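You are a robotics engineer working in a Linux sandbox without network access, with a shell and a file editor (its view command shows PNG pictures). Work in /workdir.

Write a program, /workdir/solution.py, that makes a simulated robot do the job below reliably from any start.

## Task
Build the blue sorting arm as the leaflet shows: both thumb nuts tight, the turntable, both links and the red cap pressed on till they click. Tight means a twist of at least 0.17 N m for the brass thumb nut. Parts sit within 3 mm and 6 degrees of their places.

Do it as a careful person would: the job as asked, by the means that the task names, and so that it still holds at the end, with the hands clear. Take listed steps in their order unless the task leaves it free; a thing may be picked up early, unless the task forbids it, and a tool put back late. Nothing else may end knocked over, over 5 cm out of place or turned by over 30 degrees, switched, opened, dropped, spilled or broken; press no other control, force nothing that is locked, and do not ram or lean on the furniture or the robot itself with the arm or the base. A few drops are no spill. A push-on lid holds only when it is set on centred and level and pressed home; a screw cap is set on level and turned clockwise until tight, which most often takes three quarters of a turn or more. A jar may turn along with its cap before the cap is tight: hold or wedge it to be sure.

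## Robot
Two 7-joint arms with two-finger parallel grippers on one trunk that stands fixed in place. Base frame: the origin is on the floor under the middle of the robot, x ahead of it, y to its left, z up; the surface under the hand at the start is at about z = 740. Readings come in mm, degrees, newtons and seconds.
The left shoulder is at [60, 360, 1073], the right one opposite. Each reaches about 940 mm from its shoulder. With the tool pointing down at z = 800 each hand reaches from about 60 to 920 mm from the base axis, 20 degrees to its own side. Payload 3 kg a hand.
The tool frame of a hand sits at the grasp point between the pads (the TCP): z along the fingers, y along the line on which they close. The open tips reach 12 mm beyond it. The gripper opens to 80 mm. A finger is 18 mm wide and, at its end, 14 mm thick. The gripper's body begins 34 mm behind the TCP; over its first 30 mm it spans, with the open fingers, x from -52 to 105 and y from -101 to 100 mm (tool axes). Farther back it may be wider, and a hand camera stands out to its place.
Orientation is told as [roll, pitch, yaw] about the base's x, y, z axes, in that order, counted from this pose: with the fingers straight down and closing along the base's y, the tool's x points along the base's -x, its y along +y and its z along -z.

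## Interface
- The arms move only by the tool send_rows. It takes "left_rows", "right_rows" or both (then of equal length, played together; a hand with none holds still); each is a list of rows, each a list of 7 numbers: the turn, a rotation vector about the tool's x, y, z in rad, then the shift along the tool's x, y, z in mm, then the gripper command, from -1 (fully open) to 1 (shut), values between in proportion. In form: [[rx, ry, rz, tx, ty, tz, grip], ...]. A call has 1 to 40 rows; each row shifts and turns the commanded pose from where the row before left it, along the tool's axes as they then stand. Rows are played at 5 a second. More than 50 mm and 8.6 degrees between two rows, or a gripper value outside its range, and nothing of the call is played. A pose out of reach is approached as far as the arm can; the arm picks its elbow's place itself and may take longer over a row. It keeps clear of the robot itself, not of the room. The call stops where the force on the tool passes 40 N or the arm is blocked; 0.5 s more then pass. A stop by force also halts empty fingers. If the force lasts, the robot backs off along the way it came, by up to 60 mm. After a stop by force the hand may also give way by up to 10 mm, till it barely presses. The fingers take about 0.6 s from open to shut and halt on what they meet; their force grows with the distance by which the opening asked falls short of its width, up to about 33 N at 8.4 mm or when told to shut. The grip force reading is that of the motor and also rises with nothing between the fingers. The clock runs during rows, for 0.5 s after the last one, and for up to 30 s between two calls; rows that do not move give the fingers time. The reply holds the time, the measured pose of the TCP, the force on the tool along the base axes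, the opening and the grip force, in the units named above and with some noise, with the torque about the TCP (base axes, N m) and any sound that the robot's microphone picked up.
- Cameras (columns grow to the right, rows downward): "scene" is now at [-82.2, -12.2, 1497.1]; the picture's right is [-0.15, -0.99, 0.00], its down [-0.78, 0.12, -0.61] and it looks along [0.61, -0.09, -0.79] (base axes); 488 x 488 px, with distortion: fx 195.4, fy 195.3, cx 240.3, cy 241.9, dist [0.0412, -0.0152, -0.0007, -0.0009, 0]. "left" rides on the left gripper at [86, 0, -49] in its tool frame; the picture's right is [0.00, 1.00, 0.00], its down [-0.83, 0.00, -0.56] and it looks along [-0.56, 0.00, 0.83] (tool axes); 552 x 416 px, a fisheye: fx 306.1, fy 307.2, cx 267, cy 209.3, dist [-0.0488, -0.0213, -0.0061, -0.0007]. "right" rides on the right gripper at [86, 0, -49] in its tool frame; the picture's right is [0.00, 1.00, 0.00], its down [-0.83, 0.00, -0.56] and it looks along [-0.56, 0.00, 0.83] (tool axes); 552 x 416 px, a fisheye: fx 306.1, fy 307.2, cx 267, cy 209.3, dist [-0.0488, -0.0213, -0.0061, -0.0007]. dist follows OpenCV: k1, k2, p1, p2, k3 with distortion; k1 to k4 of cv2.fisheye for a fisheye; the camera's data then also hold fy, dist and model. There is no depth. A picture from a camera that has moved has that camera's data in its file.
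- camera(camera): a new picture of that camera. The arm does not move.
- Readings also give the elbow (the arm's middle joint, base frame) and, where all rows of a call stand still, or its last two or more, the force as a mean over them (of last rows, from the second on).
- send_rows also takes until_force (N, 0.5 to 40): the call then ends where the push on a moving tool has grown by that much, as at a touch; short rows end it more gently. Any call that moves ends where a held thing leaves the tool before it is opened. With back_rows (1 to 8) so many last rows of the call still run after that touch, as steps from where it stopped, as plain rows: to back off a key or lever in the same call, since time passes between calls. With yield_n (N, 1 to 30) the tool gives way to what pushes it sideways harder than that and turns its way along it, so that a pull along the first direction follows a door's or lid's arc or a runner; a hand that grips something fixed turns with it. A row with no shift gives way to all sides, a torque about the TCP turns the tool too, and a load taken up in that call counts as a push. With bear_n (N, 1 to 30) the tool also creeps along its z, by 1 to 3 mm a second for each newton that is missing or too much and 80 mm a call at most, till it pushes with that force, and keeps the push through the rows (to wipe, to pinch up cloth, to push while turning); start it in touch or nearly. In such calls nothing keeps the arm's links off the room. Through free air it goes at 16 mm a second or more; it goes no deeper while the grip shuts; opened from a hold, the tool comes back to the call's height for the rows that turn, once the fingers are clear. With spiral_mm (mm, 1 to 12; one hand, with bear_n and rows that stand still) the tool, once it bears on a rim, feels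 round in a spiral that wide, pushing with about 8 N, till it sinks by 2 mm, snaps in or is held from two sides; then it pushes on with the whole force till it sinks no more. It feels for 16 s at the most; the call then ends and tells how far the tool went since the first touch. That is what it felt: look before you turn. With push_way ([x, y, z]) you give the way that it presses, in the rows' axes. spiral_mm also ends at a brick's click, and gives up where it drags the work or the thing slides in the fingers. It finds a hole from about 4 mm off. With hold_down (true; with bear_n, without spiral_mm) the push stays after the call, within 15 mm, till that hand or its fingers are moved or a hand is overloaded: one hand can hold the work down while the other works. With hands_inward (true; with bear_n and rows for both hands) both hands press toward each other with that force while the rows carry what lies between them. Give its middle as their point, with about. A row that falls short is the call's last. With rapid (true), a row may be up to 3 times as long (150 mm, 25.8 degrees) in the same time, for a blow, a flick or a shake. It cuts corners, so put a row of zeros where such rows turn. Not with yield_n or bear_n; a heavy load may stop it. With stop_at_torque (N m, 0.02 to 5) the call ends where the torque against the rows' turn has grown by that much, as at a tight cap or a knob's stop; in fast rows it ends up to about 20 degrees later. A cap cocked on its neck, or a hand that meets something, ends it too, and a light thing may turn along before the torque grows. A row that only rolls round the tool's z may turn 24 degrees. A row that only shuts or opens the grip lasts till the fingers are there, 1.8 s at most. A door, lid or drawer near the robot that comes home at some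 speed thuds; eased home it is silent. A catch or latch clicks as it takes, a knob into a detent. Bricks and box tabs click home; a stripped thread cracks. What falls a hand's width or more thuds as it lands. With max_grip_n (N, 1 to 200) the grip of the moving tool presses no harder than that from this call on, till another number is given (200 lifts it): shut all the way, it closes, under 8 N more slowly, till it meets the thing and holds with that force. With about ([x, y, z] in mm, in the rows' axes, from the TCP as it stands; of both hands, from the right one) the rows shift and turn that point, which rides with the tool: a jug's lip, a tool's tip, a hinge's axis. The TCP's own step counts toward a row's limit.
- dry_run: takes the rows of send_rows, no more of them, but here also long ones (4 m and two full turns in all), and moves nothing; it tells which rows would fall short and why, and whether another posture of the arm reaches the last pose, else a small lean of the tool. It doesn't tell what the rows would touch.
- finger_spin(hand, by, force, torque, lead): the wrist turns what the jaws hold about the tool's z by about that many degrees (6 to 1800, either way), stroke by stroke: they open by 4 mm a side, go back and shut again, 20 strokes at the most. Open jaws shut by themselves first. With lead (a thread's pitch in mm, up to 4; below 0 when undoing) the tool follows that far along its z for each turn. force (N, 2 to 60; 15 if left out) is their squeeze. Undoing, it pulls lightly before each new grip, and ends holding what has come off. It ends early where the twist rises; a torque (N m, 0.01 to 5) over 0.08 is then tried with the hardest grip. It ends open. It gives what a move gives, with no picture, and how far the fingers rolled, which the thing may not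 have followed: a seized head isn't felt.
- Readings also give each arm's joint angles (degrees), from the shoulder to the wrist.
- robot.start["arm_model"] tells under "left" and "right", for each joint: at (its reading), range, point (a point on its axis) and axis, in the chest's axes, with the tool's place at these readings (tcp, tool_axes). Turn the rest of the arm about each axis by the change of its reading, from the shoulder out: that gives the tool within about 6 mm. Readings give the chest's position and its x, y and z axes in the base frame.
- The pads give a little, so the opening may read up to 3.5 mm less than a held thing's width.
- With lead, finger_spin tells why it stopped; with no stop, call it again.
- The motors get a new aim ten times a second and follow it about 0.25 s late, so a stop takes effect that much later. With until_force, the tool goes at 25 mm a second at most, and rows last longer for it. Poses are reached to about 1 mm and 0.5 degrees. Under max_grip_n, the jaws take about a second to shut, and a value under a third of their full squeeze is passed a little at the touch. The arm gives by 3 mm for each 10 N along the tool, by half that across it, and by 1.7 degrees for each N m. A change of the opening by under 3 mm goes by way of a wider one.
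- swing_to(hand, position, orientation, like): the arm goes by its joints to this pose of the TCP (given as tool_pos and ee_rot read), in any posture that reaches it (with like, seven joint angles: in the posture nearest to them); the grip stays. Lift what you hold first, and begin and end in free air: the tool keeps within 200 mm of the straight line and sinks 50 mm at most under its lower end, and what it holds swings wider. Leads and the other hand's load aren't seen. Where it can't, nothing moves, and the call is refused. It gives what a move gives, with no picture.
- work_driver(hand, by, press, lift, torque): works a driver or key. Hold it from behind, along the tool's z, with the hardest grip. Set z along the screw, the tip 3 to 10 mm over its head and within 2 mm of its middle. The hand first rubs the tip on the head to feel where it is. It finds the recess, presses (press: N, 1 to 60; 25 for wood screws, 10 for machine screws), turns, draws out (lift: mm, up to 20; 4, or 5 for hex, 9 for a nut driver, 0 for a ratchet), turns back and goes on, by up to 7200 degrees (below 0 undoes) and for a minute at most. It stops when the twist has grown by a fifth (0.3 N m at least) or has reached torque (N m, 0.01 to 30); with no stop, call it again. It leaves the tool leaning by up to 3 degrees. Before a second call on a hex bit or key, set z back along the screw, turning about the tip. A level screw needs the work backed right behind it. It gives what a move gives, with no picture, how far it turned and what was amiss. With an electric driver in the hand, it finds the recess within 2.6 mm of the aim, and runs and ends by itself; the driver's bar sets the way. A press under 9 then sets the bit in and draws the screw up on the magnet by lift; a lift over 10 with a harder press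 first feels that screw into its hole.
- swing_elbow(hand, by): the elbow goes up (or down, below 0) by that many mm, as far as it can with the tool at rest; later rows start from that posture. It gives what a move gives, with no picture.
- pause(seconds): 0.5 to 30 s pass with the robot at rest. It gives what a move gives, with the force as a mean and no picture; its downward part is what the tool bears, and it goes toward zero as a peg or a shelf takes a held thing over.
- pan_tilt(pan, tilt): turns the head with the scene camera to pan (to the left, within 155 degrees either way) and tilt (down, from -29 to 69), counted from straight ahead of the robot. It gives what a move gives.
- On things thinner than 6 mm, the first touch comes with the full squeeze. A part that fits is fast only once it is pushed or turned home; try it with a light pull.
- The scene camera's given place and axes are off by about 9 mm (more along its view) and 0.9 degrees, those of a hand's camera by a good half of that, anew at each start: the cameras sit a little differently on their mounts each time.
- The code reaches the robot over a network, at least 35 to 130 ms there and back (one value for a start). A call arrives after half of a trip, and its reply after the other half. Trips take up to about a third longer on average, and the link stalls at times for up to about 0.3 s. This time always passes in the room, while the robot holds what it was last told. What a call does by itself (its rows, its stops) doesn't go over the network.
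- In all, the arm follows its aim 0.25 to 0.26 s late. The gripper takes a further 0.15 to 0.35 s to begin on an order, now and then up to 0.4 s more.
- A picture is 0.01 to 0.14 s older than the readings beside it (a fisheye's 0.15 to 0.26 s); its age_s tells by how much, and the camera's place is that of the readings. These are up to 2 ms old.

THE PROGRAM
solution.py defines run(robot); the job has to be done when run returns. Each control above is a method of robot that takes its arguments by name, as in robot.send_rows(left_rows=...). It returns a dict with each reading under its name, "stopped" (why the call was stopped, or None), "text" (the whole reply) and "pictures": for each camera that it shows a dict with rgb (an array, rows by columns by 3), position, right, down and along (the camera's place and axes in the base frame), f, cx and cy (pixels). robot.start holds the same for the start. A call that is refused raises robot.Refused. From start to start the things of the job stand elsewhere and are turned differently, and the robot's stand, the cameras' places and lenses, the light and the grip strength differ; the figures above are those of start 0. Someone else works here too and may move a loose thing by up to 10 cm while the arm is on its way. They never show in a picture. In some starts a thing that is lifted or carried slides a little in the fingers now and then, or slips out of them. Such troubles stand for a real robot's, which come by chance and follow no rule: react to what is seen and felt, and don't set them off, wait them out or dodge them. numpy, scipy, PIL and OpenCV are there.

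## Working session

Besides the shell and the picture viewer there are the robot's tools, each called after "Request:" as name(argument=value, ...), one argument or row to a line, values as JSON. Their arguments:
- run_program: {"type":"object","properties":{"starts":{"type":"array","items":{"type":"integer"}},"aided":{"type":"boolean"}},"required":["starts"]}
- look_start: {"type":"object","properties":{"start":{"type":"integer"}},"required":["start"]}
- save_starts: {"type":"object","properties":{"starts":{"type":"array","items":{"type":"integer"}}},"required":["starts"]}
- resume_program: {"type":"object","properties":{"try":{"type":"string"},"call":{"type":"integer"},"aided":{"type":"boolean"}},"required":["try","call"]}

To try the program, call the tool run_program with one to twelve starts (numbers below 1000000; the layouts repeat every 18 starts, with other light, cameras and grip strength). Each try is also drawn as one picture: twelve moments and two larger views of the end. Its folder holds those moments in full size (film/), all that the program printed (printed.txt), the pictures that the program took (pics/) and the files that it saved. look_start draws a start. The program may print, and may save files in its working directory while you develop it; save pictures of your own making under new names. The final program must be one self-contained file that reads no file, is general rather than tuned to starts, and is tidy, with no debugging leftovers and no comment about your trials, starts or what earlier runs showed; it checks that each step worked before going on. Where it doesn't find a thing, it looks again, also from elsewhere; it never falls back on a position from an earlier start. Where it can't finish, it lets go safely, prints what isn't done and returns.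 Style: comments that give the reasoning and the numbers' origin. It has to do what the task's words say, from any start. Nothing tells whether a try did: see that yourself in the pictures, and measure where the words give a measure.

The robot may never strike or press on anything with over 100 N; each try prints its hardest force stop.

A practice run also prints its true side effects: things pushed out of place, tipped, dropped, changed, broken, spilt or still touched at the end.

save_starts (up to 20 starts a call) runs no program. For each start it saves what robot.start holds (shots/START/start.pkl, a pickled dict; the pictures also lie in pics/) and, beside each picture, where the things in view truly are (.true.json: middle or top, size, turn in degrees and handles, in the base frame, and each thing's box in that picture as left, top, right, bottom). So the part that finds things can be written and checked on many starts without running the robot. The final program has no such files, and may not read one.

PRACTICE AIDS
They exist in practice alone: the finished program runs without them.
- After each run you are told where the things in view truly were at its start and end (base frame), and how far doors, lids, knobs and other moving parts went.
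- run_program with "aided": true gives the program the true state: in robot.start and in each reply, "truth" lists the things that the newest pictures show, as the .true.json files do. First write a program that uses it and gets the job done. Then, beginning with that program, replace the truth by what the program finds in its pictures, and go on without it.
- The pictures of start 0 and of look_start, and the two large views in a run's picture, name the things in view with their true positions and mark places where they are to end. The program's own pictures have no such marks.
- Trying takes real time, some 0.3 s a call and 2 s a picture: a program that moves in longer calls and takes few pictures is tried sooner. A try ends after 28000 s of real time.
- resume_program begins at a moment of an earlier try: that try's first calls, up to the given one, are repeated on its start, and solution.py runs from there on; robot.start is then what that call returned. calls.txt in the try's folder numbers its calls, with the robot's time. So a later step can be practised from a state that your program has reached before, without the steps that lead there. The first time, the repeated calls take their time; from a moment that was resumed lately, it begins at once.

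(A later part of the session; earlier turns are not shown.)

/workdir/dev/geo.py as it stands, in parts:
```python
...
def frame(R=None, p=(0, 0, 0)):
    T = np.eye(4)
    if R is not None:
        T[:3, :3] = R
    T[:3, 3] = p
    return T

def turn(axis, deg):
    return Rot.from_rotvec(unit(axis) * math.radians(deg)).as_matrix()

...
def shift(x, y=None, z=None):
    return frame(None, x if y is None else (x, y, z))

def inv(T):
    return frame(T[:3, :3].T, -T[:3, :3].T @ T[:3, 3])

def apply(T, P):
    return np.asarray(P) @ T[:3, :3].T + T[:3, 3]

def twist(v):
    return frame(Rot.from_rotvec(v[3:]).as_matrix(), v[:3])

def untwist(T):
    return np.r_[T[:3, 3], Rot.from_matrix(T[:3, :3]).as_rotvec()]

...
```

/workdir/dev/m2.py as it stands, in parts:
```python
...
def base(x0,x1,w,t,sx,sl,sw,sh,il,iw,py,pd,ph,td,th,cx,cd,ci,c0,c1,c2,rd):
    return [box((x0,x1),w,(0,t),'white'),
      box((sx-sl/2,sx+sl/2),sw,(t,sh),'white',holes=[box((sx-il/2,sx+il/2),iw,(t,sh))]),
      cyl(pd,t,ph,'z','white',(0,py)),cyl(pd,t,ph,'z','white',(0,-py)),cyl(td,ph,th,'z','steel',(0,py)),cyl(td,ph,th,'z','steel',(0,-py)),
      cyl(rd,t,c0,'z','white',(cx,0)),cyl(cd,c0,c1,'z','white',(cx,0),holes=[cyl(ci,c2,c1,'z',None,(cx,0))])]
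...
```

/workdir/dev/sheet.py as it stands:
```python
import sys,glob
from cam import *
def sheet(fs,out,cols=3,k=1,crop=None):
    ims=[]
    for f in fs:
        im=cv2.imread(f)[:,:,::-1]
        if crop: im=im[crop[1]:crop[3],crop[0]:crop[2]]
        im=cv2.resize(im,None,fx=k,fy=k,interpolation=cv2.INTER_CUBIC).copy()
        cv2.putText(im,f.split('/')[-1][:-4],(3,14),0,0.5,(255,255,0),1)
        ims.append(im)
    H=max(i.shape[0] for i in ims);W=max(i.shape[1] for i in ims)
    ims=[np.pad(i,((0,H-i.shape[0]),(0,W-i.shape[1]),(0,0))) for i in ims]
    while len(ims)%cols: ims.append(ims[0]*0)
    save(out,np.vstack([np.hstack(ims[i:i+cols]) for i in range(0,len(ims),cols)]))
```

Request:
run_program(
  starts=[18,20,21,22,23,24,25,26],
)

```text
start 18: the program ran to its end; ended at 20 s after 16 calls; force stops 0; side effects: none; picture: runs/007_start18/film.png
truly, at the start (base frame, mm): large servo middle [349.0, -84.0, 764.0], turned -28.0 degrees; white clamp plate middle [415.0, 140.0, 759.0], turned -90.0 degrees; blue side plate middle [630.0, 205.0, 778.0], turned -90.0 degrees; small servo middle [550.0, 198.0, 763.0], turned -180.0 degrees; blue side plate middle [630.0, 150.0, 778.0], turned -90.0 degrees; small servo middle [550.0, 117.0, 763.0], turned 0.0 degrees; blue bridge middle [400.0, -414.0, 757.0], turned 109.0 degrees; round electromagnet middle [609.0, -260.0, 780.0], turned -106.0 degrees; wooden magnet head middle [504.0, -244.0, 764.0], turned -39.0 degrees; blue forearm middle [522.0, -361.0, 761.0], turned 87.0 degrees; brass thumb nut middle [548.0, 287.0, 747.0], turned 15.0 degrees; brass thumb nut middle [410.0, -122.0, 756.0], turned 180.0 degrees; blue turntable middle [390.0, -296.0, 759.0], turned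 -8.0 degrees; blue forked link middle [645.0, 90.0, 791.0], turned -180.0 degrees; blue forked link middle [645.0, 40.0, 791.0], turned 0.0 degrees; red end cap middle [664.0, -156.0, 756.0], turned 36.0 degrees
truly, at the end (base frame, mm): large servo middle [349.0, -84.0, 764.0], turned -28.0 degrees; white clamp plate middle [415.0, 140.0, 759.0], turned -90.0 degrees; blue side plate middle [630.0, 205.0, 778.0], turned -90.0 degrees; small servo middle [550.0, 198.0, 763.0], turned -180.0 degrees; blue side plate middle [630.0, 150.0, 778.0], turned -90.0 degrees; small servo middle [550.0, 117.0, 763.0], turned 0.0 degrees; blue bridge middle [400.0, -414.0, 757.0], turned 109.0 degrees; round electromagnet middle [609.0, -260.0, 780.0], turned -106.0 degrees; wooden magnet head middle [504.0, -244.0, 764.0], turned -39.0 degrees; blue forearm middle [522.0, -361.0, 761.0], turned 87.0 degrees; brass thumb nut middle [548.0, 287.0, 747.0], turned 15.0 degrees; brass thumb nut middle [410.0, -122.0, 756.0], turned 180.0 degrees; blue turntable middle [390.0, -296.0, 759.0], turned -8.0 degrees; blue forked link middle [645.0, 90.0, 791.0], turned -180.0 degrees; blue forked link middle [645.0, 40.0, 791.0], turned 0.0 degrees; red end cap middle [664.0, -156.0, 756.0], turned 36.0 degrees
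[ 430  330 1060] 0 15 [ 2.2  0.3 -1.1] [432.2, 330.3, 1058.9] [0.0, 14.9, 0.2] [15.7, -21.0, -10.9, 140.0, -2.3, 75.5, 7.1] None
[ 600  330 1060] 0 15 [-3.6  4.4  1.2] [596.4, 334.4, 1061.2] [0.0, 14.9, -0.3] [14.6, 7.7, -12.7, 108.1, 2.1, 79.3, 0.9] None
[ 450   60 1060] 0 15 [ 2.3 -4.1 -1.2] [452.3, 55.9, 1058.8] [0.1, 15.1, 0.2] [30.2, -0.9, 4.5, 119.6, 8.9, 74.0, 31.4] None
[ 430 -330 1060] 0 15 [ 1.  -3.2  0.3] [431.0, -333.2, 1060.3] [0.1, 14.9, -0.1] [-8.7, -21.3, 11.4, 140.0, 4.8, 75.9, -0.3] None
[ 600 -330 1060] 0 15 [0.8 3.4 1.1] [600.8, -326.6, 1061.1] [0.1, 15.1, -0.1] [-8.5, 8.6, 12.4, 106.9, -0.7, 79.7, 4.3] None
[ 600  -60 1060] 0 15 [-3.5  0.9 -1.3] [596.5, -59.1, 1058.7] [-0.1, 15.1, 0.3] [9.2, 22.0, 21.6, 90.2, -0.5, 82.4, 30.1] None

start 20: the program ran to its end; ended at 20 s after 16 calls; force stops 0; side effects: none; picture: runs/007_start20/film.png
truly, at the start (base frame, mm): large servo middle [522.0, -126.0, 773.0], turned 90.0 degrees; white clamp plate middle [465.0, 240.0, 759.0], turned -90.0 degrees; blue side plate middle [680.0, 305.0, 778.0], turned -90.0 degrees; small servo middle [600.0, 298.0, 763.0], turned -180.0 degrees; blue side plate middle [680.0, 250.0, 778.0], turned -90.0 degrees; small servo middle [600.0, 217.0, 763.0], turned 0.0 degrees; blue bridge middle [510.0, -329.0, 757.0], turned 90.0 degrees; round electromagnet middle [391.0, -273.0, 772.0], turned -121.0 degrees; wooden magnet head middle [431.0, -349.0, 760.0], turned -144.0 degrees; blue forearm middle [651.0, -230.0, 786.0], turned -90.0 degrees; brass thumb nut middle [539.0, 195.0, 756.0], turned -167.0 degrees; brass thumb nut middle [421.0, 45.0, 756.0], turned -177.0 degrees; blue turntable middle [446.0, -31.0, 759.0], turned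 -94.0 degrees; blue forked link middle [695.0, 190.0, 791.0], turned -180.0 degrees; blue forked link middle [695.0, 140.0, 791.0], turned 0.0 degrees; red end cap middle [442.0, -187.0, 756.0], turned -16.0 degrees
truly, at the end (base frame, mm): large servo middle [522.0, -126.0, 773.0], turned 90.0 degrees; white clamp plate middle [465.0, 240.0, 759.0], turned -90.0 degrees; blue side plate middle [680.0, 305.0, 778.0], turned -90.0 degrees; small servo middle [600.0, 298.0, 763.0], turned -180.0 degrees; blue side plate middle [680.0, 250.0, 778.0], turned -90.0 degrees; small servo middle [600.0, 217.0, 763.0], turned 0.0 degrees; blue bridge middle [510.0, -329.0, 757.0], turned 90.0 degrees; round electromagnet middle [391.0, -273.0, 772.0], turned -121.0 degrees; wooden magnet head middle [431.0, -349.0, 760.0], turned -144.0 degrees; blue forearm middle [651.0, -230.0, 786.0], turned -90.0 degrees; brass thumb nut middle [539.0, 195.0, 756.0], turned -167.0 degrees; brass thumb nut middle [421.0, 45.0, 756.0], turned -177.0 degrees; blue turntable middle [446.0, -31.0, 759.0], turned -94.0 degrees; blue forked link middle [695.0, 190.0, 791.0], turned -180.0 degrees; blue forked link middle [695.0, 140.0, 791.0], turned 0.0 degrees; red end cap middle [442.0, -187.0, 756.0], turned -16.0 degrees
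[ 430  330 1060] 0 15 [-1.7  0.6 -0.4] [428.3, 330.6, 1059.6] [0.0, 15.0, -0.2] [6.1, -21.2, -1.9, 140.4, 0.5, 75.8, 4.1] None
[ 600  330 1060] 0 15 [ 2.8  0.  -1.2] [602.8, 330.0, 1058.8] [-0.1, 14.8, 0.3] [5.4, 8.7, -2.7, 106.9, 1.3, 79.2, 2.6] None
[ 450   60 1060] 0 15 [-3.2  0.9  4.7] [446.8, 60.9, 1064.7] [0.0, 15.2, 0.0] [21.1, -2.3, 13.3, 120.3, 9.3, 74.9, 30.8] None
[ 430 -330 1060] 0 15 [ 0.5  0.2 -1.3] [430.5, -329.8, 1058.7] [0.0, 15.0, -0.1] [-0.2, -20.8, 4.0, 140.2, 2.4, 75.6, 2.6] None
[ 600 -330 1060] 0 15 [ 1.2  1.5 -0.3] [601.2, -328.5, 1059.7] [0.0, 15.0, -0.1] [-0.6, 8.5, 3.9, 107.1, 0.3, 79.4, 3.3] None
[ 600  -60 1060] 0 15 [-1.9 -1.4  1.6] [598.1, -61.4, 1061.6] [0.0, 14.9, 0.4] [15.2, 21.2, 14.0, 90.0, 2.1, 82.6, 27.9] None

start 21: the program ran to its end; ended at 20 s after 16 calls; force stops 0; side effects: none; picture: runs/007_start21/film.png
truly, at the start (base frame, mm): large servo middle [559.0, -119.0, 773.0], turned 139.0 degrees; white clamp plate middle [415.0, 240.0, 759.0], turned -90.0 degrees; blue side plate middle [630.0, 305.0, 778.0], turned -90.0 degrees; small servo middle [550.0, 298.0, 763.0], turned -180.0 degrees; blue side plate middle [630.0, 250.0, 778.0], turned -90.0 degrees; small servo middle [550.0, 217.0, 763.0], turned 0.0 degrees; blue bridge middle [406.0, -244.0, 757.0], turned -179.0 degrees; round electromagnet middle [332.0, -293.0, 772.0], turned -52.0 degrees; wooden magnet head middle [333.0, 107.0, 753.0], turned -1.0 degrees; blue forearm middle [601.0, -230.0, 786.0], turned -90.0 degrees; brass thumb nut middle [410.0, 8.0, 756.0], turned 164.0 degrees; brass thumb nut middle [547.0, 157.0, 756.0], turned 172.0 degrees; blue turntable middle [419.0, -157.0, 759.0], turned 91.0 degrees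; blue forked link middle [645.0, 190.0, 791.0], turned -180.0 degrees; blue forked link middle [645.0, 140.0, 791.0], turned 0.0 degrees; red end cap middle [339.0, -37.0, 747.0], turned -168.0 degrees
truly, at the end (base frame, mm): large servo middle [559.0, -119.0, 773.0], turned 139.0 degrees; white clamp plate middle [415.0, 240.0, 759.0], turned -90.0 degrees; blue side plate middle [630.0, 305.0, 778.0], turned -90.0 degrees; small servo middle [550.0, 298.0, 763.0], turned -180.0 degrees; blue side plate middle [630.0, 250.0, 778.0], turned -90.0 degrees; small servo middle [550.0, 217.0, 763.0], turned 0.0 degrees; blue bridge middle [406.0, -244.0, 757.0], turned -179.0 degrees; round electromagnet middle [332.0, -293.0, 772.0], turned -52.0 degrees; wooden magnet head middle [333.0, 107.0, 753.0], turned -1.0 degrees; blue forearm middle [601.0, -230.0, 786.0], turned -90.0 degrees; brass thumb nut middle [410.0, 8.0, 756.0], turned 164.0 degrees; brass thumb nut middle [547.0, 157.0, 756.0], turned 172.0 degrees; blue turntable middle [419.0, -157.0, 759.0], turned 91.0 degrees; blue forked link middle [645.0, 190.0, 791.0], turned -180.0 degrees; blue forked link middle [645.0, 140.0, 791.0], turned 0.0 degrees; red end cap middle [339.0, -37.0, 747.0], turned -168.0 degrees
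[ 430  330 1060] 0 15 [-0.2 -1.8  1.6] [429.8, 328.2, 1061.6] [0.0, 14.8, 0.1] [9.6, -21.3, -4.9, 140.1, -0.4, 75.8, 5.5] None
[ 600  330 1060] 0 15 [-0.9 -0.4 -2.9] [599.1, 329.6, 1057.1] [0.0, 14.9, 0.1] [8.7, 8.3, -6.0, 107.8, 1.6, 78.9, 2.1] None
[ 450   60 1060] 0 15 [1.  1.8 3.4] [451.0, 61.8, 1063.4] [0.0, 14.9, 0.0] [24.1, -1.9, 10.0, 120.1, 9.0, 74.5, 30.8] None
[ 430 -330 1060] 0 15 [-1.9  0.3  1.3] [428.1, -329.7, 1061.3] [-0.2, 15.1, -0.2] [2.0, -21.3, 2.1, 140.2, 1.6, 76.2, 3.4] None
[ 600 -330 1060] 0 15 [-0.1  0.1  0. ] [599.9, -329.9, 1060.0] [0.3, 15.0, 0.0] [1.4, 8.3, 1.5, 107.3, 0.8, 79.4, 2.7] None
[ 600  -60 1060] 0 15 [ 1.5 -0.1  1. ] [601.5, -60.1, 1061.0] [0.1, 15.0, 0.3] [17.0, 21.8, 11.9, 88.9, 2.8, 83.0, 27.6] None

start 22: the program ran to its end; ended at 20 s after 16 calls; force stops 0; side effects: none; picture: runs/007_start22/film.png
truly, at the start (base frame, mm): large servo middle [541.0, 15.0, 773.0], turned -66.0 degrees; white clamp plate middle [515.0, 140.0, 759.0], turned -90.0 degrees; blue side plate middle [730.0, 205.0, 778.0], turned -90.0 degrees; small servo middle [650.0, 198.0, 763.0], turned -180.0 degrees; blue side plate middle [730.0, 150.0, 778.0], turned -90.0 degrees; small servo middle [650.0, 118.0, 763.0], turned 0.0 degrees; blue bridge middle [472.0, -439.0, 757.0], turned 80.0 degrees; round electromagnet middle [678.0, 35.0, 780.0], turned -64.0 degrees; wooden magnet head middle [660.0, -220.0, 764.0], turned -90.0 degrees; blue forearm middle [669.0, -441.0, 761.0], turned -162.0 degrees; brass thumb nut middle [456.0, 136.0, 747.0], turned -84.0 degrees; brass thumb nut middle [462.0, -70.0, 751.0], turned 46.0 degrees; blue turntable middle [534.0, -278.0, 759.0], turned 165.0 degrees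; blue forked link middle [745.0, 90.0, 791.0], turned -180.0 degrees; blue forked link middle [745.0, 40.0, 791.0], turned 0.0 degrees; red end cap middle [611.0, 32.0, 756.0], turned 65.0 degrees
truly, at the end (base frame, mm): large servo middle [541.0, 15.0, 773.0], turned -66.0 degrees; white clamp plate middle [515.0, 140.0, 759.0], turned -90.0 degrees; blue side plate middle [730.0, 205.0, 778.0], turned -90.0 degrees; small servo middle [650.0, 198.0, 763.0], turned -180.0 degrees; blue side plate middle [730.0, 150.0, 778.0], turned -90.0 degrees; small servo middle [650.0, 118.0, 763.0], turned 0.0 degrees; blue bridge middle [472.0, -439.0, 757.0], turned 80.0 degrees; round electromagnet middle [678.0, 35.0, 780.0], turned -64.0 degrees; wooden magnet head middle [660.0, -220.0, 764.0], turned -90.0 degrees; blue forearm middle [669.0, -441.0, 761.0], turned -162.0 degrees; brass thumb nut middle [456.0, 136.0, 747.0], turned -84.0 degrees; brass thumb nut middle [462.0, -70.0, 751.0], turned 46.0 degrees; blue turntable middle [534.0, -278.0, 759.0], turned 165.0 degrees; blue forked link middle [745.0, 90.0, 791.0], turned -180.0 degrees; blue forked link middle [745.0, 40.0, 791.0], turned 0.0 degrees; red end cap middle [611.0, 32.0, 756.0], turned 65.0 degrees
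[ 430  330 1060] 0 15 [-1.5  2.3  0.6] [428.5, 332.3, 1060.6] [0.1, 15.0, 0.1] [9.0, -21.3, -4.8, 140.3, -0.6, 76.0, 5.1] None
[ 600  330 1060] 0 15 [ 0.5 -2.9 -0.1] [600.5, 327.1, 1059.9] [0.1, 15.0, 0.1] [8.4, 8.5, -5.5, 107.0, 1.5, 79.5, 2.5] None
[ 450   60 1060] 0 15 [ 0.3 -0.2 -1. ] [450.3, 59.8, 1059.0] [-0.2, 15.0, -0.3] [23.9, -1.7, 10.5, 120.4, 9.1, 73.8, 30.5] None
[ 430 -330 1060] 0 15 [-1.2  1.1 -0.3] [428.8, -328.9, 1059.7] [-0.3, 15.1, -0.1] [-0.1, -21.1, 4.1, 140.2, 2.3, 75.9, 2.8] None
[ 600 -330 1060] 0 15 [0.9 0.4 4. ] [600.9, -329.6, 1064.0] [0.2, 15.0, 0.0] [-0.6, 8.3, 3.7, 106.7, 0.5, 80.0, 2.9] None
[ 600  -60 1060] 0 15 [ 0.3  0.1 -1. ] [600.3, -59.9, 1059.0] [0.3, 15.0, 0.1] [15.3, 21.6, 13.8, 89.7, 2.3, 82.3, 28.2] None

start 23: the program ran to its end; ended at 21 s after 16 calls; force stops 0; side effects: none; picture: runs/007_start23/film.png
truly, at the start (base frame, mm): large servo middle [432.0, 178.0, 750.0], turned -4.0 degrees; white clamp plate middle [515.0, 290.0, 759.0], turned -90.0 degrees; blue side plate middle [730.0, 355.0, 778.0], turned -90.0 degrees; small servo middle [650.0, 348.0, 763.0], turned -180.0 degrees; blue side plate middle [730.0, 300.0, 778.0], turned -90.0 degrees; small servo middle [650.0, 268.0, 763.0], turned 0.0 degrees; blue bridge middle [472.0, -218.0, 757.0], turned 132.0 degrees; round electromagnet middle [607.0, -278.0, 780.0], turned -2.0 degrees; wooden magnet head middle [576.0, -198.0, 764.0], turned 134.0 degrees; blue forearm middle [701.0, -180.0, 786.0], turned -90.0 degrees; brass thumb nut middle [671.0, 183.0, 756.0], turned -160.0 degrees; brass thumb nut middle [733.0, 411.0, 747.0], turned 114.0 degrees; blue turntable middle [520.0, -90.0, 759.0], turned -90.0 degrees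; blue forked link middle [745.0, 240.0, 791.0], turned -180.0 degrees; blue forked link middle [745.0, 190.0, 791.0], turned 0.0 degrees; red end cap middle [572.0, -249.0, 756.0], turned -68.0 degrees
truly, at the end (base frame, mm): large servo middle [432.0, 178.0, 750.0], turned -4.0 degrees; white clamp plate middle [515.0, 290.0, 759.0], turned -90.0 degrees; blue side plate middle [730.0, 355.0, 778.0], turned -90.0 degrees; small servo middle [650.0, 348.0, 763.0], turned -180.0 degrees; blue side plate middle [730.0, 300.0, 778.0], turned -90.0 degrees; small servo middle [650.0, 268.0, 763.0], turned 0.0 degrees; blue bridge middle [472.0, -218.0, 757.0], turned 132.0 degrees; round electromagnet middle [607.0, -278.0, 780.0], turned -2.0 degrees; wooden magnet head middle [576.0, -198.0, 764.0], turned 134.0 degrees; blue forearm middle [701.0, -180.0, 786.0], turned -90.0 degrees; brass thumb nut middle [671.0, 183.0, 756.0], turned -160.0 degrees; brass thumb nut middle [733.0, 411.0, 747.0], turned 114.0 degrees; blue turntable middle [520.0, -90.0, 759.0], turned -90.0 degrees; blue forked link middle [745.0, 240.0, 791.0], turned -180.0 degrees; blue forked link middle [745.0, 190.0, 791.0], turned 0.0 degrees; red end cap middle [572.0, -249.0, 756.0], turned -68.0 degrees
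[ 430  330 1060] 0 15 [-0.6 -2.1 -1.9] [429.4, 327.9, 1058.1] [0.2, 15.0, -0.2] [6.9, -20.9, -2.3, 140.3, 0.2, 75.6, 4.6] None
[ 600  330 1060] 0 15 [0.7 3.7 2.5] [600.7, 333.7, 1062.5] [-0.3, 15.1, 0.2] [5.8, 8.4, -3.5, 106.8, 1.5, 79.9, 2.0] None
[ 450   60 1060] 0 15 [-1.6 -1.3 -0.1] [448.4, 58.7, 1059.9] [0.0, 14.9, 0.0] [21.7, -1.8, 12.8, 120.5, 9.2, 73.9, 31.0] None
[ 430 -330 1060] 0 15 [-3.5 -2.5 -0.8] [426.5, -332.5, 1059.2] [0.0, 15.0, 0.0] [2.3, -21.6, 1.3, 140.8, 1.5, 75.8, 3.0] None
[ 600 -330 1060] 0 15 [ 0.2  0.3 -2.8] [600.2, -329.7, 1057.2] [0.0, 15.0, -0.1] [1.9, 8.5, 1.1, 107.4, 0.6, 79.1, 2.9] None
[ 600  -60 1060] 0 15 [ 0.3 -0.7 -0.3] [600.3, -60.7, 1059.7] [0.0, 15.0, -0.1] [17.3, 21.5, 11.5, 89.4, 2.9, 82.7, 27.8] None

start 24: the program ran to its end; ended at 21 s after 16 calls; force stops 0; side effects: none; picture: runs/007_start24/film.png
truly, at the start (base frame, mm): large servo middle [399.0, 9.0, 764.0], turned 26.0 degrees; white clamp plate middle [465.0, 240.0, 759.0], turned -90.0 degrees; blue side plate middle [680.0, 305.0, 778.0], turned -90.0 degrees; small servo middle [600.0, 298.0, 763.0], turned -180.0 degrees; blue side plate middle [680.0, 250.0, 778.0], turned -90.0 degrees; small servo middle [600.0, 217.0, 763.0], turned 0.0 degrees; blue bridge middle [508.0, -315.0, 757.0], turned 14.0 degrees; round electromagnet middle [388.0, -72.0, 772.0], turned 29.0 degrees; wooden magnet head middle [486.0, 130.0, 764.0], turned -131.0 degrees; blue forearm middle [641.0, -330.0, 761.0], turned 8.0 degrees; brass thumb nut middle [572.0, 158.0, 756.0], turned -19.0 degrees; brass thumb nut middle [546.0, 391.0, 747.0], turned 55.0 degrees; blue turntable middle [490.0, -159.0, 759.0], turned -95.0 degrees; blue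 forked link middle [695.0, 190.0, 791.0], turned -180.0 degrees; blue forked link middle [695.0, 140.0, 791.0], turned 0.0 degrees; red end cap middle [710.0, 46.0, 756.0], turned 165.0 degrees
truly, at the end (base frame, mm): large servo middle [399.0, 9.0, 764.0], turned 26.0 degrees; white clamp plate middle [465.0, 240.0, 759.0], turned -90.0 degrees; blue side plate middle [680.0, 305.0, 778.0], turned -90.0 degrees; small servo middle [600.0, 298.0, 763.0], turned -180.0 degrees; blue side plate middle [680.0, 250.0, 778.0], turned -90.0 degrees; small servo middle [600.0, 217.0, 763.0], turned 0.0 degrees; blue bridge middle [508.0, -315.0, 757.0], turned 14.0 degrees; round electromagnet middle [388.0, -72.0, 772.0], turned 29.0 degrees; wooden magnet head middle [486.0, 130.0, 764.0], turned -131.0 degrees; blue forearm middle [641.0, -330.0, 761.0], turned 8.0 degrees; brass thumb nut middle [572.0, 158.0, 756.0], turned -19.0 degrees; brass thumb nut middle [546.0, 391.0, 747.0], turned 55.0 degrees; blue turntable middle [490.0, -159.0, 759.0], turned -95.0 degrees; blue forked link middle [695.0, 190.0, 791.0], turned -180.0 degrees; blue forked link middle [695.0, 140.0, 791.0], turned 0.0 degrees; red end cap middle [710.0, 46.0, 756.0], turned 165.0 degrees
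[ 430  330 1060] 0 15 [-0.2 -0.2 -0.1] [429.8, 329.8, 1059.9] [0.0, 15.1, 0.1] [13.2, -21.2, -8.5, 140.0, -1.6, 76.0, 6.3] None
[ 600  330 1060] 0 15 [-0.3  0.3 -0.2] [599.7, 330.3, 1059.8] [0.0, 15.1, 0.1] [12.2, 8.5, -9.9, 107.1, 2.1, 79.6, 1.7] None
[ 450   60 1060] 0 15 [-0.4  0.  -0.8] [449.6, 60.0, 1059.2] [0.0, 15.1, 0.1] [27.7, -1.7, 6.7, 120.4, 9.1, 74.0, 31.0] None
[ 430 -330 1060] 0 15 [-0.6 -0.2  1.2] [429.4, -330.2, 1061.2] [0.2, 15.1, 0.0] [1.9, -21.1, 1.9, 140.0, 1.9, 76.1, 3.0] None
[ 600 -330 1060] 0 15 [ 0.2 -0.7 -1.1] [600.2, -330.7, 1058.9] [-0.3, 14.8, -0.2] [1.4, 8.2, 1.6, 107.5, 0.3, 79.0, 3.1] None
[ 600  -60 1060] 0 15 [-0.5  0.8  1. ] [599.5, -59.2, 1061.0] [0.2, 15.0, 0.3] [16.9, 21.4, 12.1, 89.5, 2.9, 82.7, 27.7] None

start 25: the program ran to its end; ended at 20 s after 16 calls; force stops 0; side effects: none; picture: runs/007_start25/film.png
truly, at the start (base frame, mm): large servo middle [454.0, 436.0, 750.0], turned 32.0 degrees; white clamp plate middle [365.0, 290.0, 759.0], turned -90.0 degrees; blue side plate middle [580.0, 355.0, 778.0], turned -90.0 degrees; small servo middle [500.0, 348.0, 763.0], turned 180.0 degrees; blue side plate middle [580.0, 300.0, 778.0], turned -90.0 degrees; small servo middle [500.0, 267.0, 763.0], turned 0.0 degrees; blue bridge middle [394.0, -258.0, 757.0], turned -96.0 degrees; round electromagnet middle [646.0, -110.0, 780.0], turned 135.0 degrees; wooden magnet head middle [326.0, 165.0, 764.0], turned -76.0 degrees; blue forearm middle [551.0, -180.0, 786.0], turned -90.0 degrees; brass thumb nut middle [309.0, 315.0, 749.0], turned -6.0 degrees; brass thumb nut middle [307.0, 101.0, 752.0], turned -88.0 degrees; blue turntable middle [324.0, -164.0, 759.0], turned -175.0 degrees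; blue forked link middle [595.0, 240.0, 791.0], turned 180.0 degrees; blue forked link middle [595.0, 190.0, 791.0], turned 0.0 degrees; red end cap middle [307.0, -246.0, 747.0], turned 61.0 degrees
truly, at the end (base frame, mm): large servo middle [454.0, 436.0, 750.0], turned 32.0 degrees; white clamp plate middle [365.0, 290.0, 759.0], turned -90.0 degrees; blue side plate middle [580.0, 355.0, 778.0], turned -90.0 degrees; small servo middle [500.0, 348.0, 763.0], turned 180.0 degrees; blue side plate middle [580.0, 300.0, 778.0], turned -90.0 degrees; small servo middle [500.0, 267.0, 763.0], turned 0.0 degrees; blue bridge middle [394.0, -258.0, 757.0], turned -96.0 degrees; round electromagnet middle [646.0, -110.0, 780.0], turned 135.0 degrees; wooden magnet head middle [326.0, 165.0, 764.0], turned -76.0 degrees; blue forearm middle [551.0, -180.0, 786.0], turned -90.0 degrees; brass thumb nut middle [309.0, 315.0, 749.0], turned -6.0 degrees; brass thumb nut middle [307.0, 101.0, 752.0], turned -88.0 degrees; blue turntable middle [324.0, -164.0, 759.0], turned -175.0 degrees; blue forked link middle [595.0, 240.0, 791.0], turned 180.0 degrees; blue forked link middle [595.0, 190.0, 791.0], turned 0.0 degrees; red end cap middle [307.0, -246.0, 747.0], turned 61.0 degrees
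[ 430  330 1060] 0 15 [-0.3  0.3  0.8] [429.7, 330.3, 1060.8] [0.1, 14.8, 0.2] [5.1, -21.2, -0.9, 140.2, 0.7, 75.8, 4.2] None
[ 600  330 1060] 0 15 [ 0.9 -1.6 -0.5] [600.9, 328.4, 1059.5] [0.1, 15.1, 0.1] [4.5, 8.6, -1.5, 106.9, 1.0, 79.6, 2.8] None
[ 450   60 1060] 0 15 [-1.3  1.1  1. ] [448.7, 61.1, 1061.0] [0.0, 15.2, -0.2] [20.1, -1.9, 14.2, 120.4, 9.3, 74.3, 30.5] None
[ 430 -330 1060] 0 15 [-0.2  1.3  0.1] [429.8, -328.7, 1060.1] [0.1, 15.1, 0.1] [8.0, -21.0, -3.5, 140.1, 0.1, 75.9, 4.8] None
[ 600 -330 1060] 0 15 [-0.2 -0.7 -0.4] [599.8, -330.7, 1059.6] [0.1, 15.1, 0.0] [7.1, 8.3, -4.5, 107.3, 1.4, 79.5, 2.1] None
[ 600  -60 1060] 0 15 [ 0.3  1.4 -0.7] [600.3, -58.6, 1059.3] [0.0, 14.6, -0.1] [21.7, 21.2, 6.5, 89.6, 4.5, 82.3, 26.9] None

start 26: the program ran to its end; ended at 20 s after 16 calls; force stops 0; side effects: none; picture: runs/007_start26/film.png
truly, at the start (base frame, mm): large servo middle [541.0, 148.0, 773.0], turned 48.0 degrees; white clamp plate middle [465.0, 190.0, 759.0], turned -90.0 degrees; blue side plate middle [680.0, 255.0, 778.0], turned -90.0 degrees; small servo middle [600.0, 248.0, 763.0], turned -180.0 degrees; blue side plate middle [680.0, 200.0, 778.0], turned -90.0 degrees; small servo middle [600.0, 167.0, 763.0], turned 0.0 degrees; blue bridge middle [472.0, -340.0, 757.0], turned 105.0 degrees; round electromagnet middle [443.0, -174.0, 780.0], turned -117.0 degrees; wooden magnet head middle [393.0, 6.0, 755.0], turned 49.0 degrees; blue forearm middle [651.0, -280.0, 786.0], turned -90.0 degrees; brass thumb nut middle [422.0, 255.0, 756.0], turned 179.0 degrees; brass thumb nut middle [728.0, -8.0, 756.0], turned -141.0 degrees; blue turntable middle [460.0, -233.0, 759.0], turned -6.0 degrees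; blue forked link middle [695.0, 140.0, 791.0], turned -180.0 degrees; blue forked link middle [695.0, 90.0, 791.0], turned 0.0 degrees; red end cap middle [443.0, -13.0, 756.0], turned 140.0 degrees
truly, at the end (base frame, mm): large servo middle [541.0, 148.0, 773.0], turned 48.0 degrees; white clamp plate middle [465.0, 190.0, 759.0], turned -90.0 degrees; blue side plate middle [680.0, 255.0, 778.0], turned -90.0 degrees; small servo middle [600.0, 248.0, 763.0], turned -180.0 degrees; blue side plate middle [680.0, 200.0, 778.0], turned -90.0 degrees; small servo middle [600.0, 167.0, 763.0], turned 0.0 degrees; blue bridge middle [472.0, -340.0, 757.0], turned 105.0 degrees; round electromagnet middle [443.0, -174.0, 780.0], turned -117.0 degrees; wooden magnet head middle [393.0, 6.0, 755.0], turned 49.0 degrees; blue forearm middle [651.0, -280.0, 786.0], turned -90.0 degrees; brass thumb nut middle [422.0, 255.0, 756.0], turned 179.0 degrees; brass thumb nut middle [728.0, -8.0, 756.0], turned -141.0 degrees; blue turntable middle [460.0, -233.0, 759.0], turned -6.0 degrees; blue forked link middle [695.0, 140.0, 791.0], turned -180.0 degrees; blue forked link middle [695.0, 90.0, 791.0], turned 0.0 degrees; red end cap middle [443.0, -13.0, 756.0], turned 140.0 degrees
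[ 430  330 1060] 0 15 [ 0.8  0.1 -0.6] [430.8, 330.1, 1059.4] [-0.1, 14.9, -0.3] [4.8, -20.9, -0.7, 140.1, 0.9, 75.6, 3.6] None
[ 600  330 1060] 0 15 [-1.3  3.  -2.2] [598.7, 333.0, 1057.8] [-0.1, 15.1, 0.2] [4.0, 8.2, -1.5, 107.6, 1.0, 79.2, 2.4] None
[ 450   60 1060] 0 15 [ 0.8 -3.6  2.3] [450.8, 56.4, 1062.3] [0.2, 15.1, 0.0] [20.0, -1.3, 14.6, 119.4, 8.9, 74.6, 31.2] None
[ 430 -330 1060] 0 15 [ 0.1  0.5 -0.5] [430.1, -329.5, 1059.5] [0.1, 14.9, 0.0] [-1.3, -21.1, 5.0, 140.2, 2.9, 75.7, 2.1] None
[ 600 -330 1060] 0 15 [ 0.6 -0.5 -0.7] [600.6, -330.5, 1059.3] [0.1, 14.9, 0.0] [-1.8, 8.4, 4.9, 107.3, 0.2, 79.2, 3.1] None
[ 600  -60 1060] 0 15 [-1.9  0.  -1.8] [598.1, -60.0, 1058.2] [-0.1, 15.0, -0.1] [14.5, 21.5, 15.0, 90.1, 1.8, 82.3, 28.8] None
```

```bash
ls /workdir/runs
```

```text
002_start1
003_start0
004_start0
005_start1
006_start1
007_start18
007_start20
007_start21
007_start22
007_start23
007_start24
007_start25
007_start26
```

```bash
cd /workdir
cd dev; python3 -c "
from sheet import *
fs=[]
for s in (22,23,25):
    f=sorted(glob.glob(f'../runs/007_start{s}/pics/*.png'))[3:]
    fs+=[f[0],f[3],f[5]]
sheet(fs,'../v/a.png',3,1)
fs=[f'../shots/{s}/pics/000_scene.png' for s in range(18)]
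sheet(fs,'../v/b.png',4,1.2,(70,110,400,310))
"
```

```text
(no output)
```

View /workdir/v/a.png

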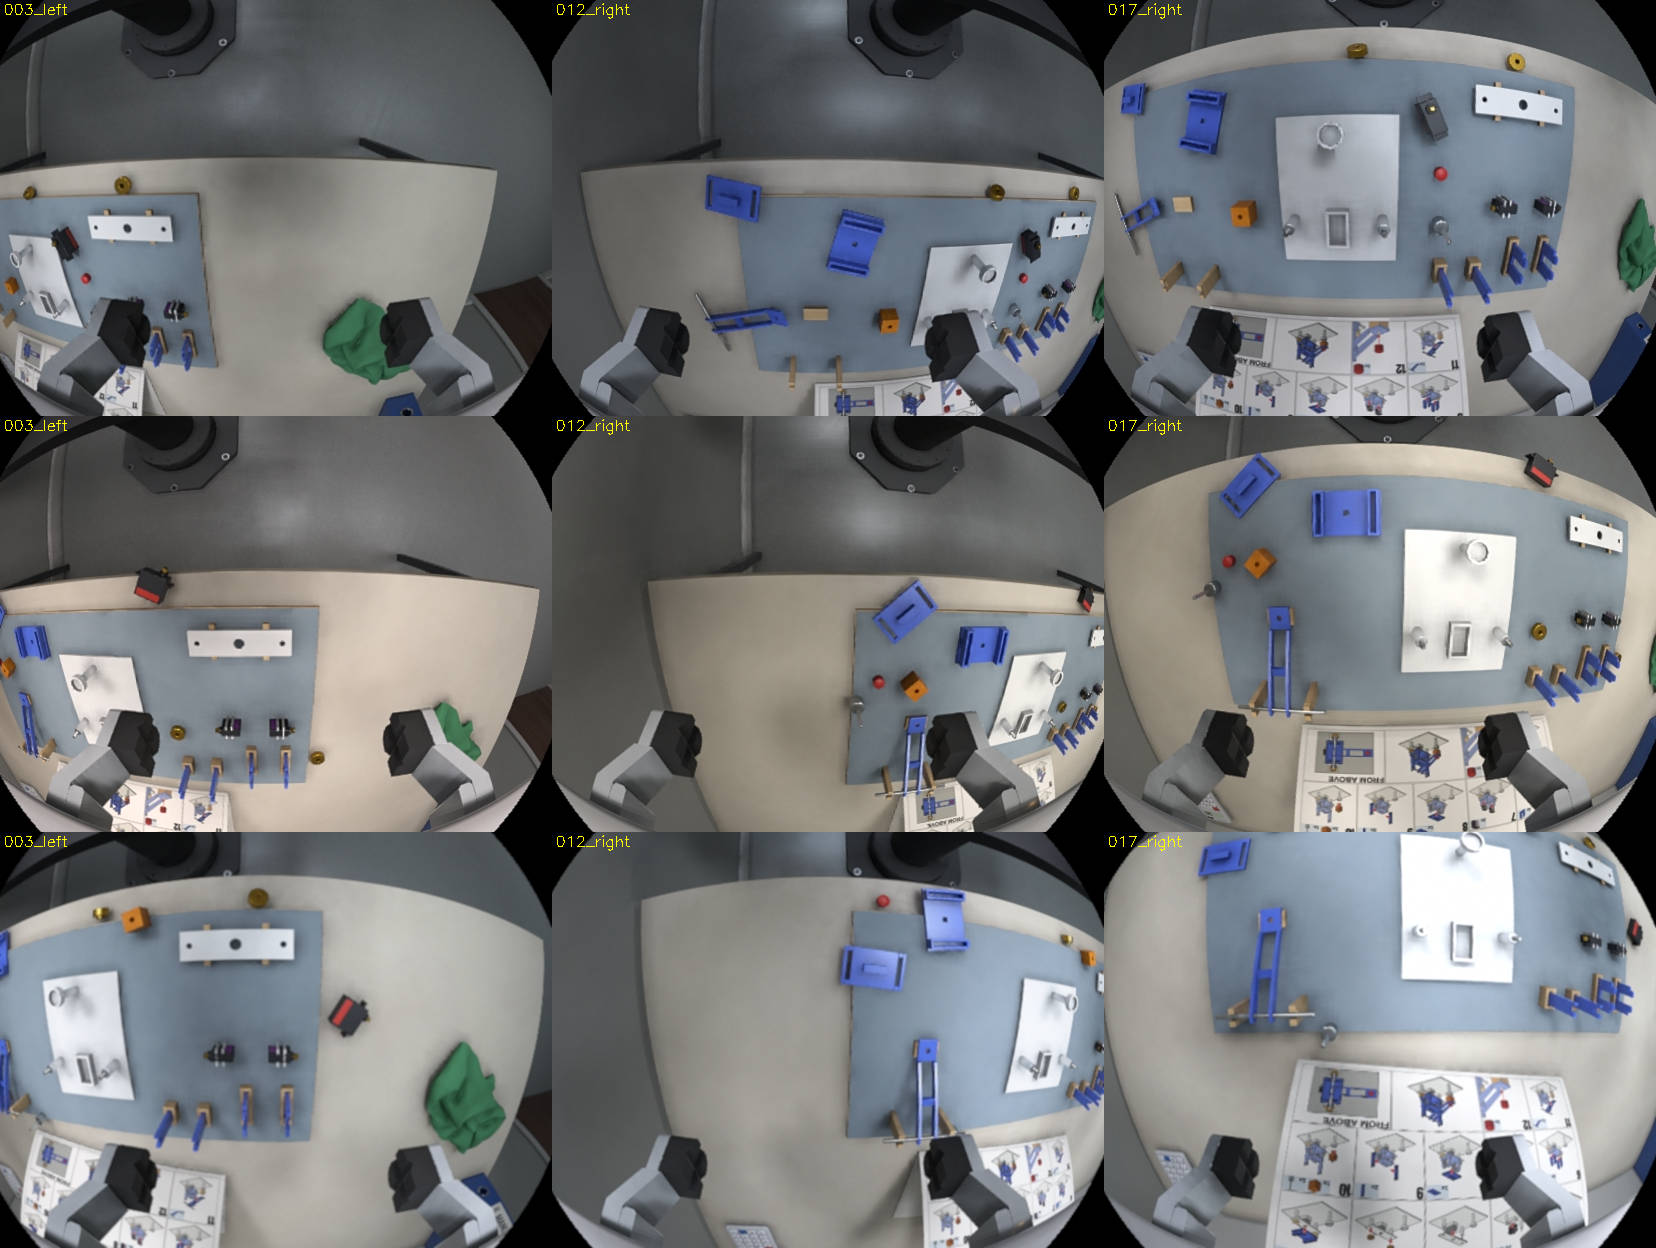

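View /workdir/v/b.png

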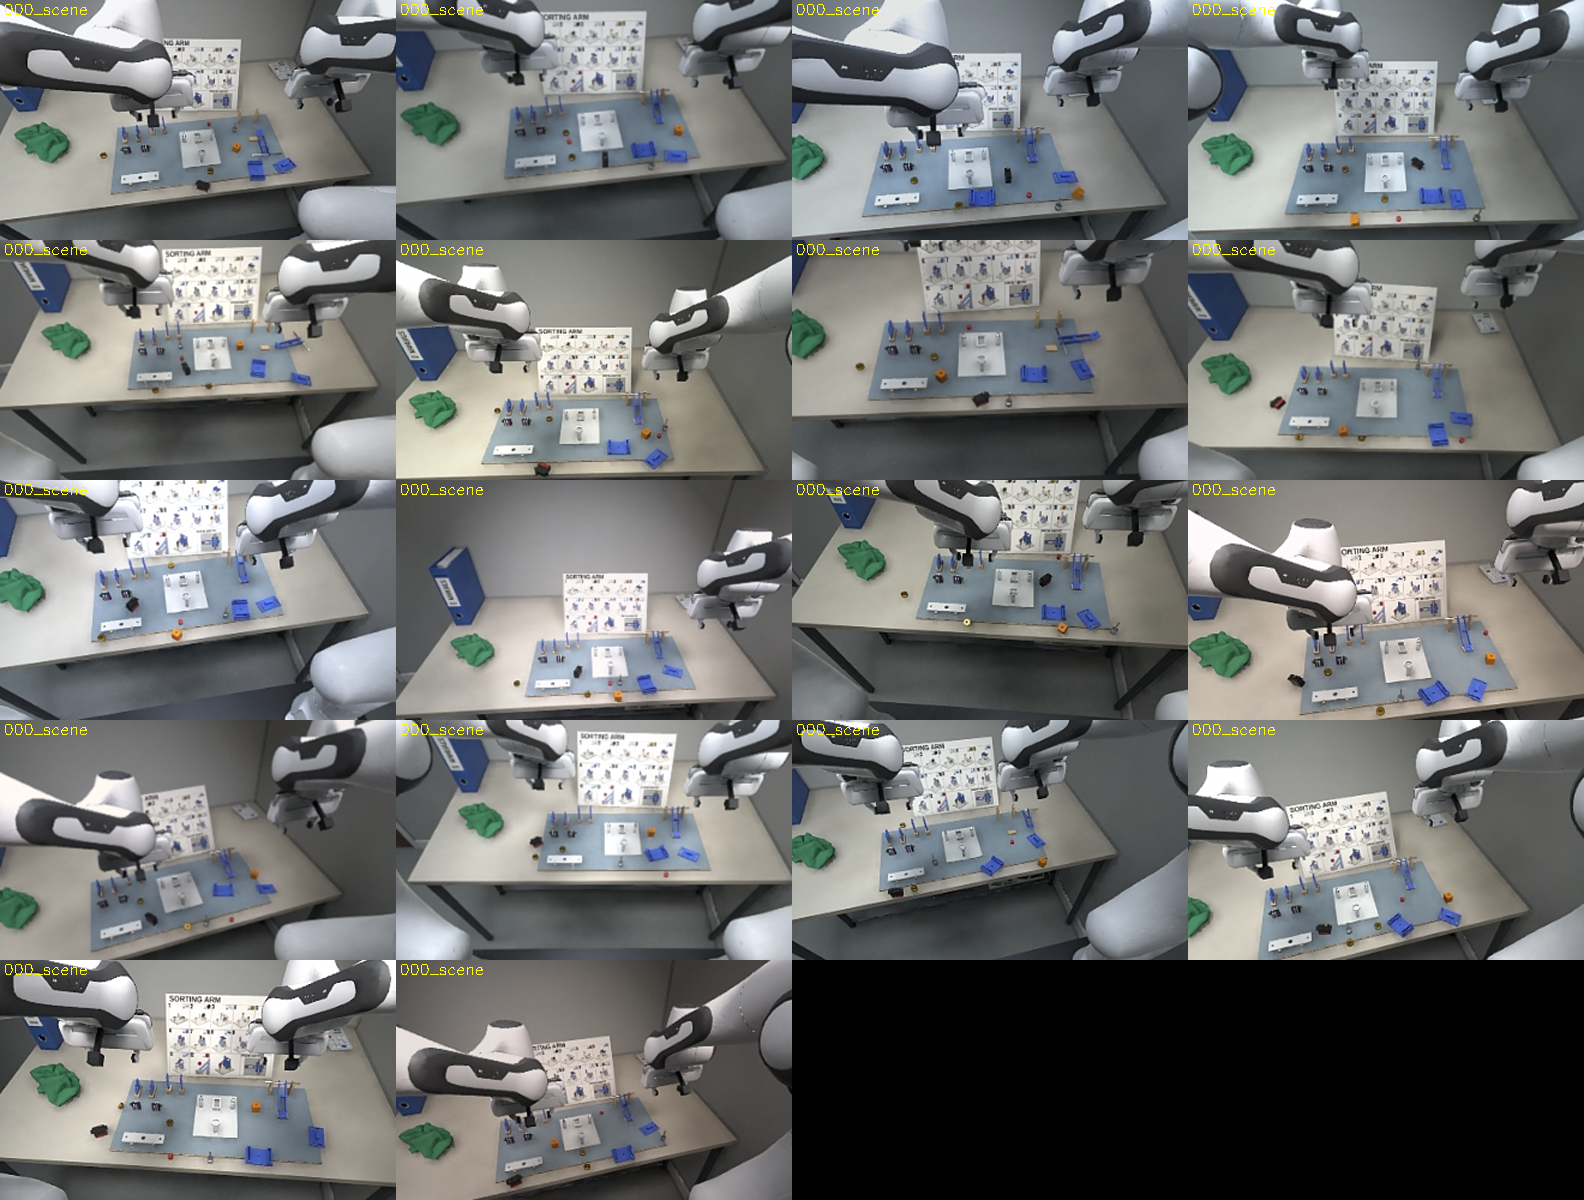

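```bash
cd /workdir/dev; cat > xbase.py <<'E'
import time
R_DOWN = np.diag([-1.0, 1.0, -1.0])
LOG=open('log.txt','w')
def log(*a): print(*a,file=LOG,flush=True)
def tool(p,yaw=0,pitch=0): return frame(turn(Z,yaw)@turn(Y,pitch)@R_DOWN,p)
class Arm:
    def __init__(s,robot,h): s.r=robot; s.h=h; s.last=robot.start; s.g=-1.0; s.cmd=s.pose if h+'_tool_pos' in robot.start else None
    @property
    def pose(s): return frame(Rot.from_euler('xyz',s.last[s.h+'_ee_rot'],degrees=True).as_matrix()@R_DOWN,s.last[s.h+'_tool_pos'])
    def show(s,tag):
        L=s.last; h=s.h
        ex={k:v for k,v in L.items() if k not in('text','truth','pictures','clock','stopped') and not k.startswith(('left','right','chest','head'))}
        log(tag,L['clock'],L[h+'_tool_pos'],L[h+'_ee_rot'],'F',L.get(h+'_mean force',L[h+'_force']),'T',L[h+'_ft_torque'],'o',L[h+'_opening'],L[h+'_finger_force'],L['stopped'] or '',ex or '')
    def send(s,rows,tag=None,**kw):
        for i in range(0,len(rows),40):
            s.last=s.r.send_rows(**{s.h+'_rows':[[float(x) for x in r] for r in rows[i:i+40]]},**kw)
            if s.last['stopped']: break
        if tag or s.last['stopped']: s.show(tag)
    def rows(s,A,B,step=45,deg=8):
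        d=untwist(inv(A)@B); n=max(1,math.ceil(np.linalg.norm(d[:3])/step),math.ceil(math.degrees(np.linalg.norm(d[3:]))/deg))
        q=Rot.from_rotvec(d[3:]/n); return [[*d[3:]/n,*(q**-i).apply(d[:3]/n),s.g] for i in range(n)]
    def go(s,*W,step=45,still=0,tag=None,**kw):
        A=s.pose; rows=[]
        for B in W: rows+=s.rows(A,B,step); A=B
        s.send(rows+[[0]*6+[s.g]]*still,tag,**kw)
    def by(s,d,step=45,still=0,tag=None,**kw): s.go(shift(d)@s.pose,step=step,still=still,tag=tag,**kw)
    def settle(s,T,tol=.4,n=6):
        for i in range(n):
            e=untwist(inv(s.pose)@T)
            if np.linalg.norm(e[:2])<tol and abs(e[2])<1.2 and np.linalg.norm(e[3:])<.008: break
            s.go(s.pose@twist(e*.7),still=1)
        s.show(f'settled {i}')
    def open(s,w): s.g=1-w/40; s.send([[0]*6+[s.g]],'grip')
    def pic(s):
        s.send([[0]*6+[s.g]]); r=s.r.camera(camera=s.h); s.truth=r.get('truth'); log('PIC',s.h,s.last[s.h+'_tool_pos'],s.last[s.h+'_ee_rot'],s.last[s.h+'_opening']); return r
    def tr(s,*names):
        r=s.pic()
        for t in r.get('truth',[]):
            if any(n in t['name'] for n in names): log('   truth',t['name'],t['centre'],t['yaw'],t['tilt'],t['foot_top_z'])
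    def still(s,n=2): return [[0]*6+[s.g]]*n
    def pick(s,T,w,up=70):
        s.g=1-(w+14)/40; s.go(shift(0,0,up)@T,shift(0,0,15)@T); s.go(T,step=8); s.settle(T,.5,3); s.open(0); s.by([0,0,up],step=20,tag='lifted')
E
cat > t1.py <<'E'
def run(robot):
    L,R=Arm(robot,'left'),Arm(robot,'right')
    L.go(tool([450,300,1000]))
    R.go(tool([600,-100,900]),tag='arr')
    for i in range(10): R.send([[0,0,0,.01*(-1)**i,0,0,-1]]+R.still(1),'tiny')
    for i in range(12): R.send([[0,0,0,0,0,2,-1]]+R.still(1),'down2')
    B=np.array([620,-95,749.])
    R.pick(tool([436,-96,749+30],-5),20,90)
    R.tr('large')
    T=tool(B+[10,0,6+30])
    R.go(shift(0,0,80)@T,shift(0,0,20)@T); R.settle(shift(0,0,20)@T)
    R.tr('large')
    R.by([0,0,-24],step=2,until_force=4,tag='down')
    R.send(R.still(),'still')
    R.send(R.still(),'spiral',bear_n=10,spiral_mm=3); log(R.last['text'])
    R.send(R.still(),'still')
    R.open(36); R.by([0,0,60]); R.tr('large')
    R.go(tool([450,-350,950]))
    L.go(tool([465,140,950],-90))
    L.pick(tool([465,140,763],-90),36,90)
    T=tool(B+[0,0,43+6],-90)
    L.go(shift(0,0,60)@T,shift(0,0,20)@T); L.settle(shift(0,0,20)@T)
    L.tr('clamp')
    L.by([0,0,-24],step=2,until_force=4,tag='down')
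    L.send(L.still(),'still')
    L.send(L.still(),'spiral',bear_n=10,spiral_mm=3)
    L.open(50); L.by([0,0,60]); L.tr('clamp')
    L.go(tool([583,30,860],0))
    L.pick(tool([583,30,749+14],0),25,90)
    T=tool(B+[0,56,48+14],0)
    L.go(shift(0,0,60)@T,shift(0,0,15)@T); L.settle(shift(0,0,15)@T)
    L.tr('nut')
    L.by([0,0,-16],step=1.5,until_force=3,tag='down')
    L.send(L.still(),'still')
    L.send(L.still(),'spiral',bear_n=8,spiral_mm=3)
    L.tr('nut')
    for i in range(3):
        L.last=robot.finger_spin(hand='left',by=720,torque=.25,lead=1.0); L.show('spin'); L.g=1-L.last['left_opening']/40
        L.tr('nut')
    L.by([0,0,60]); L.tr('nut')
E
cat geo.py xbase.py t1.py > ../solution.py
```

```text
(no output)
```

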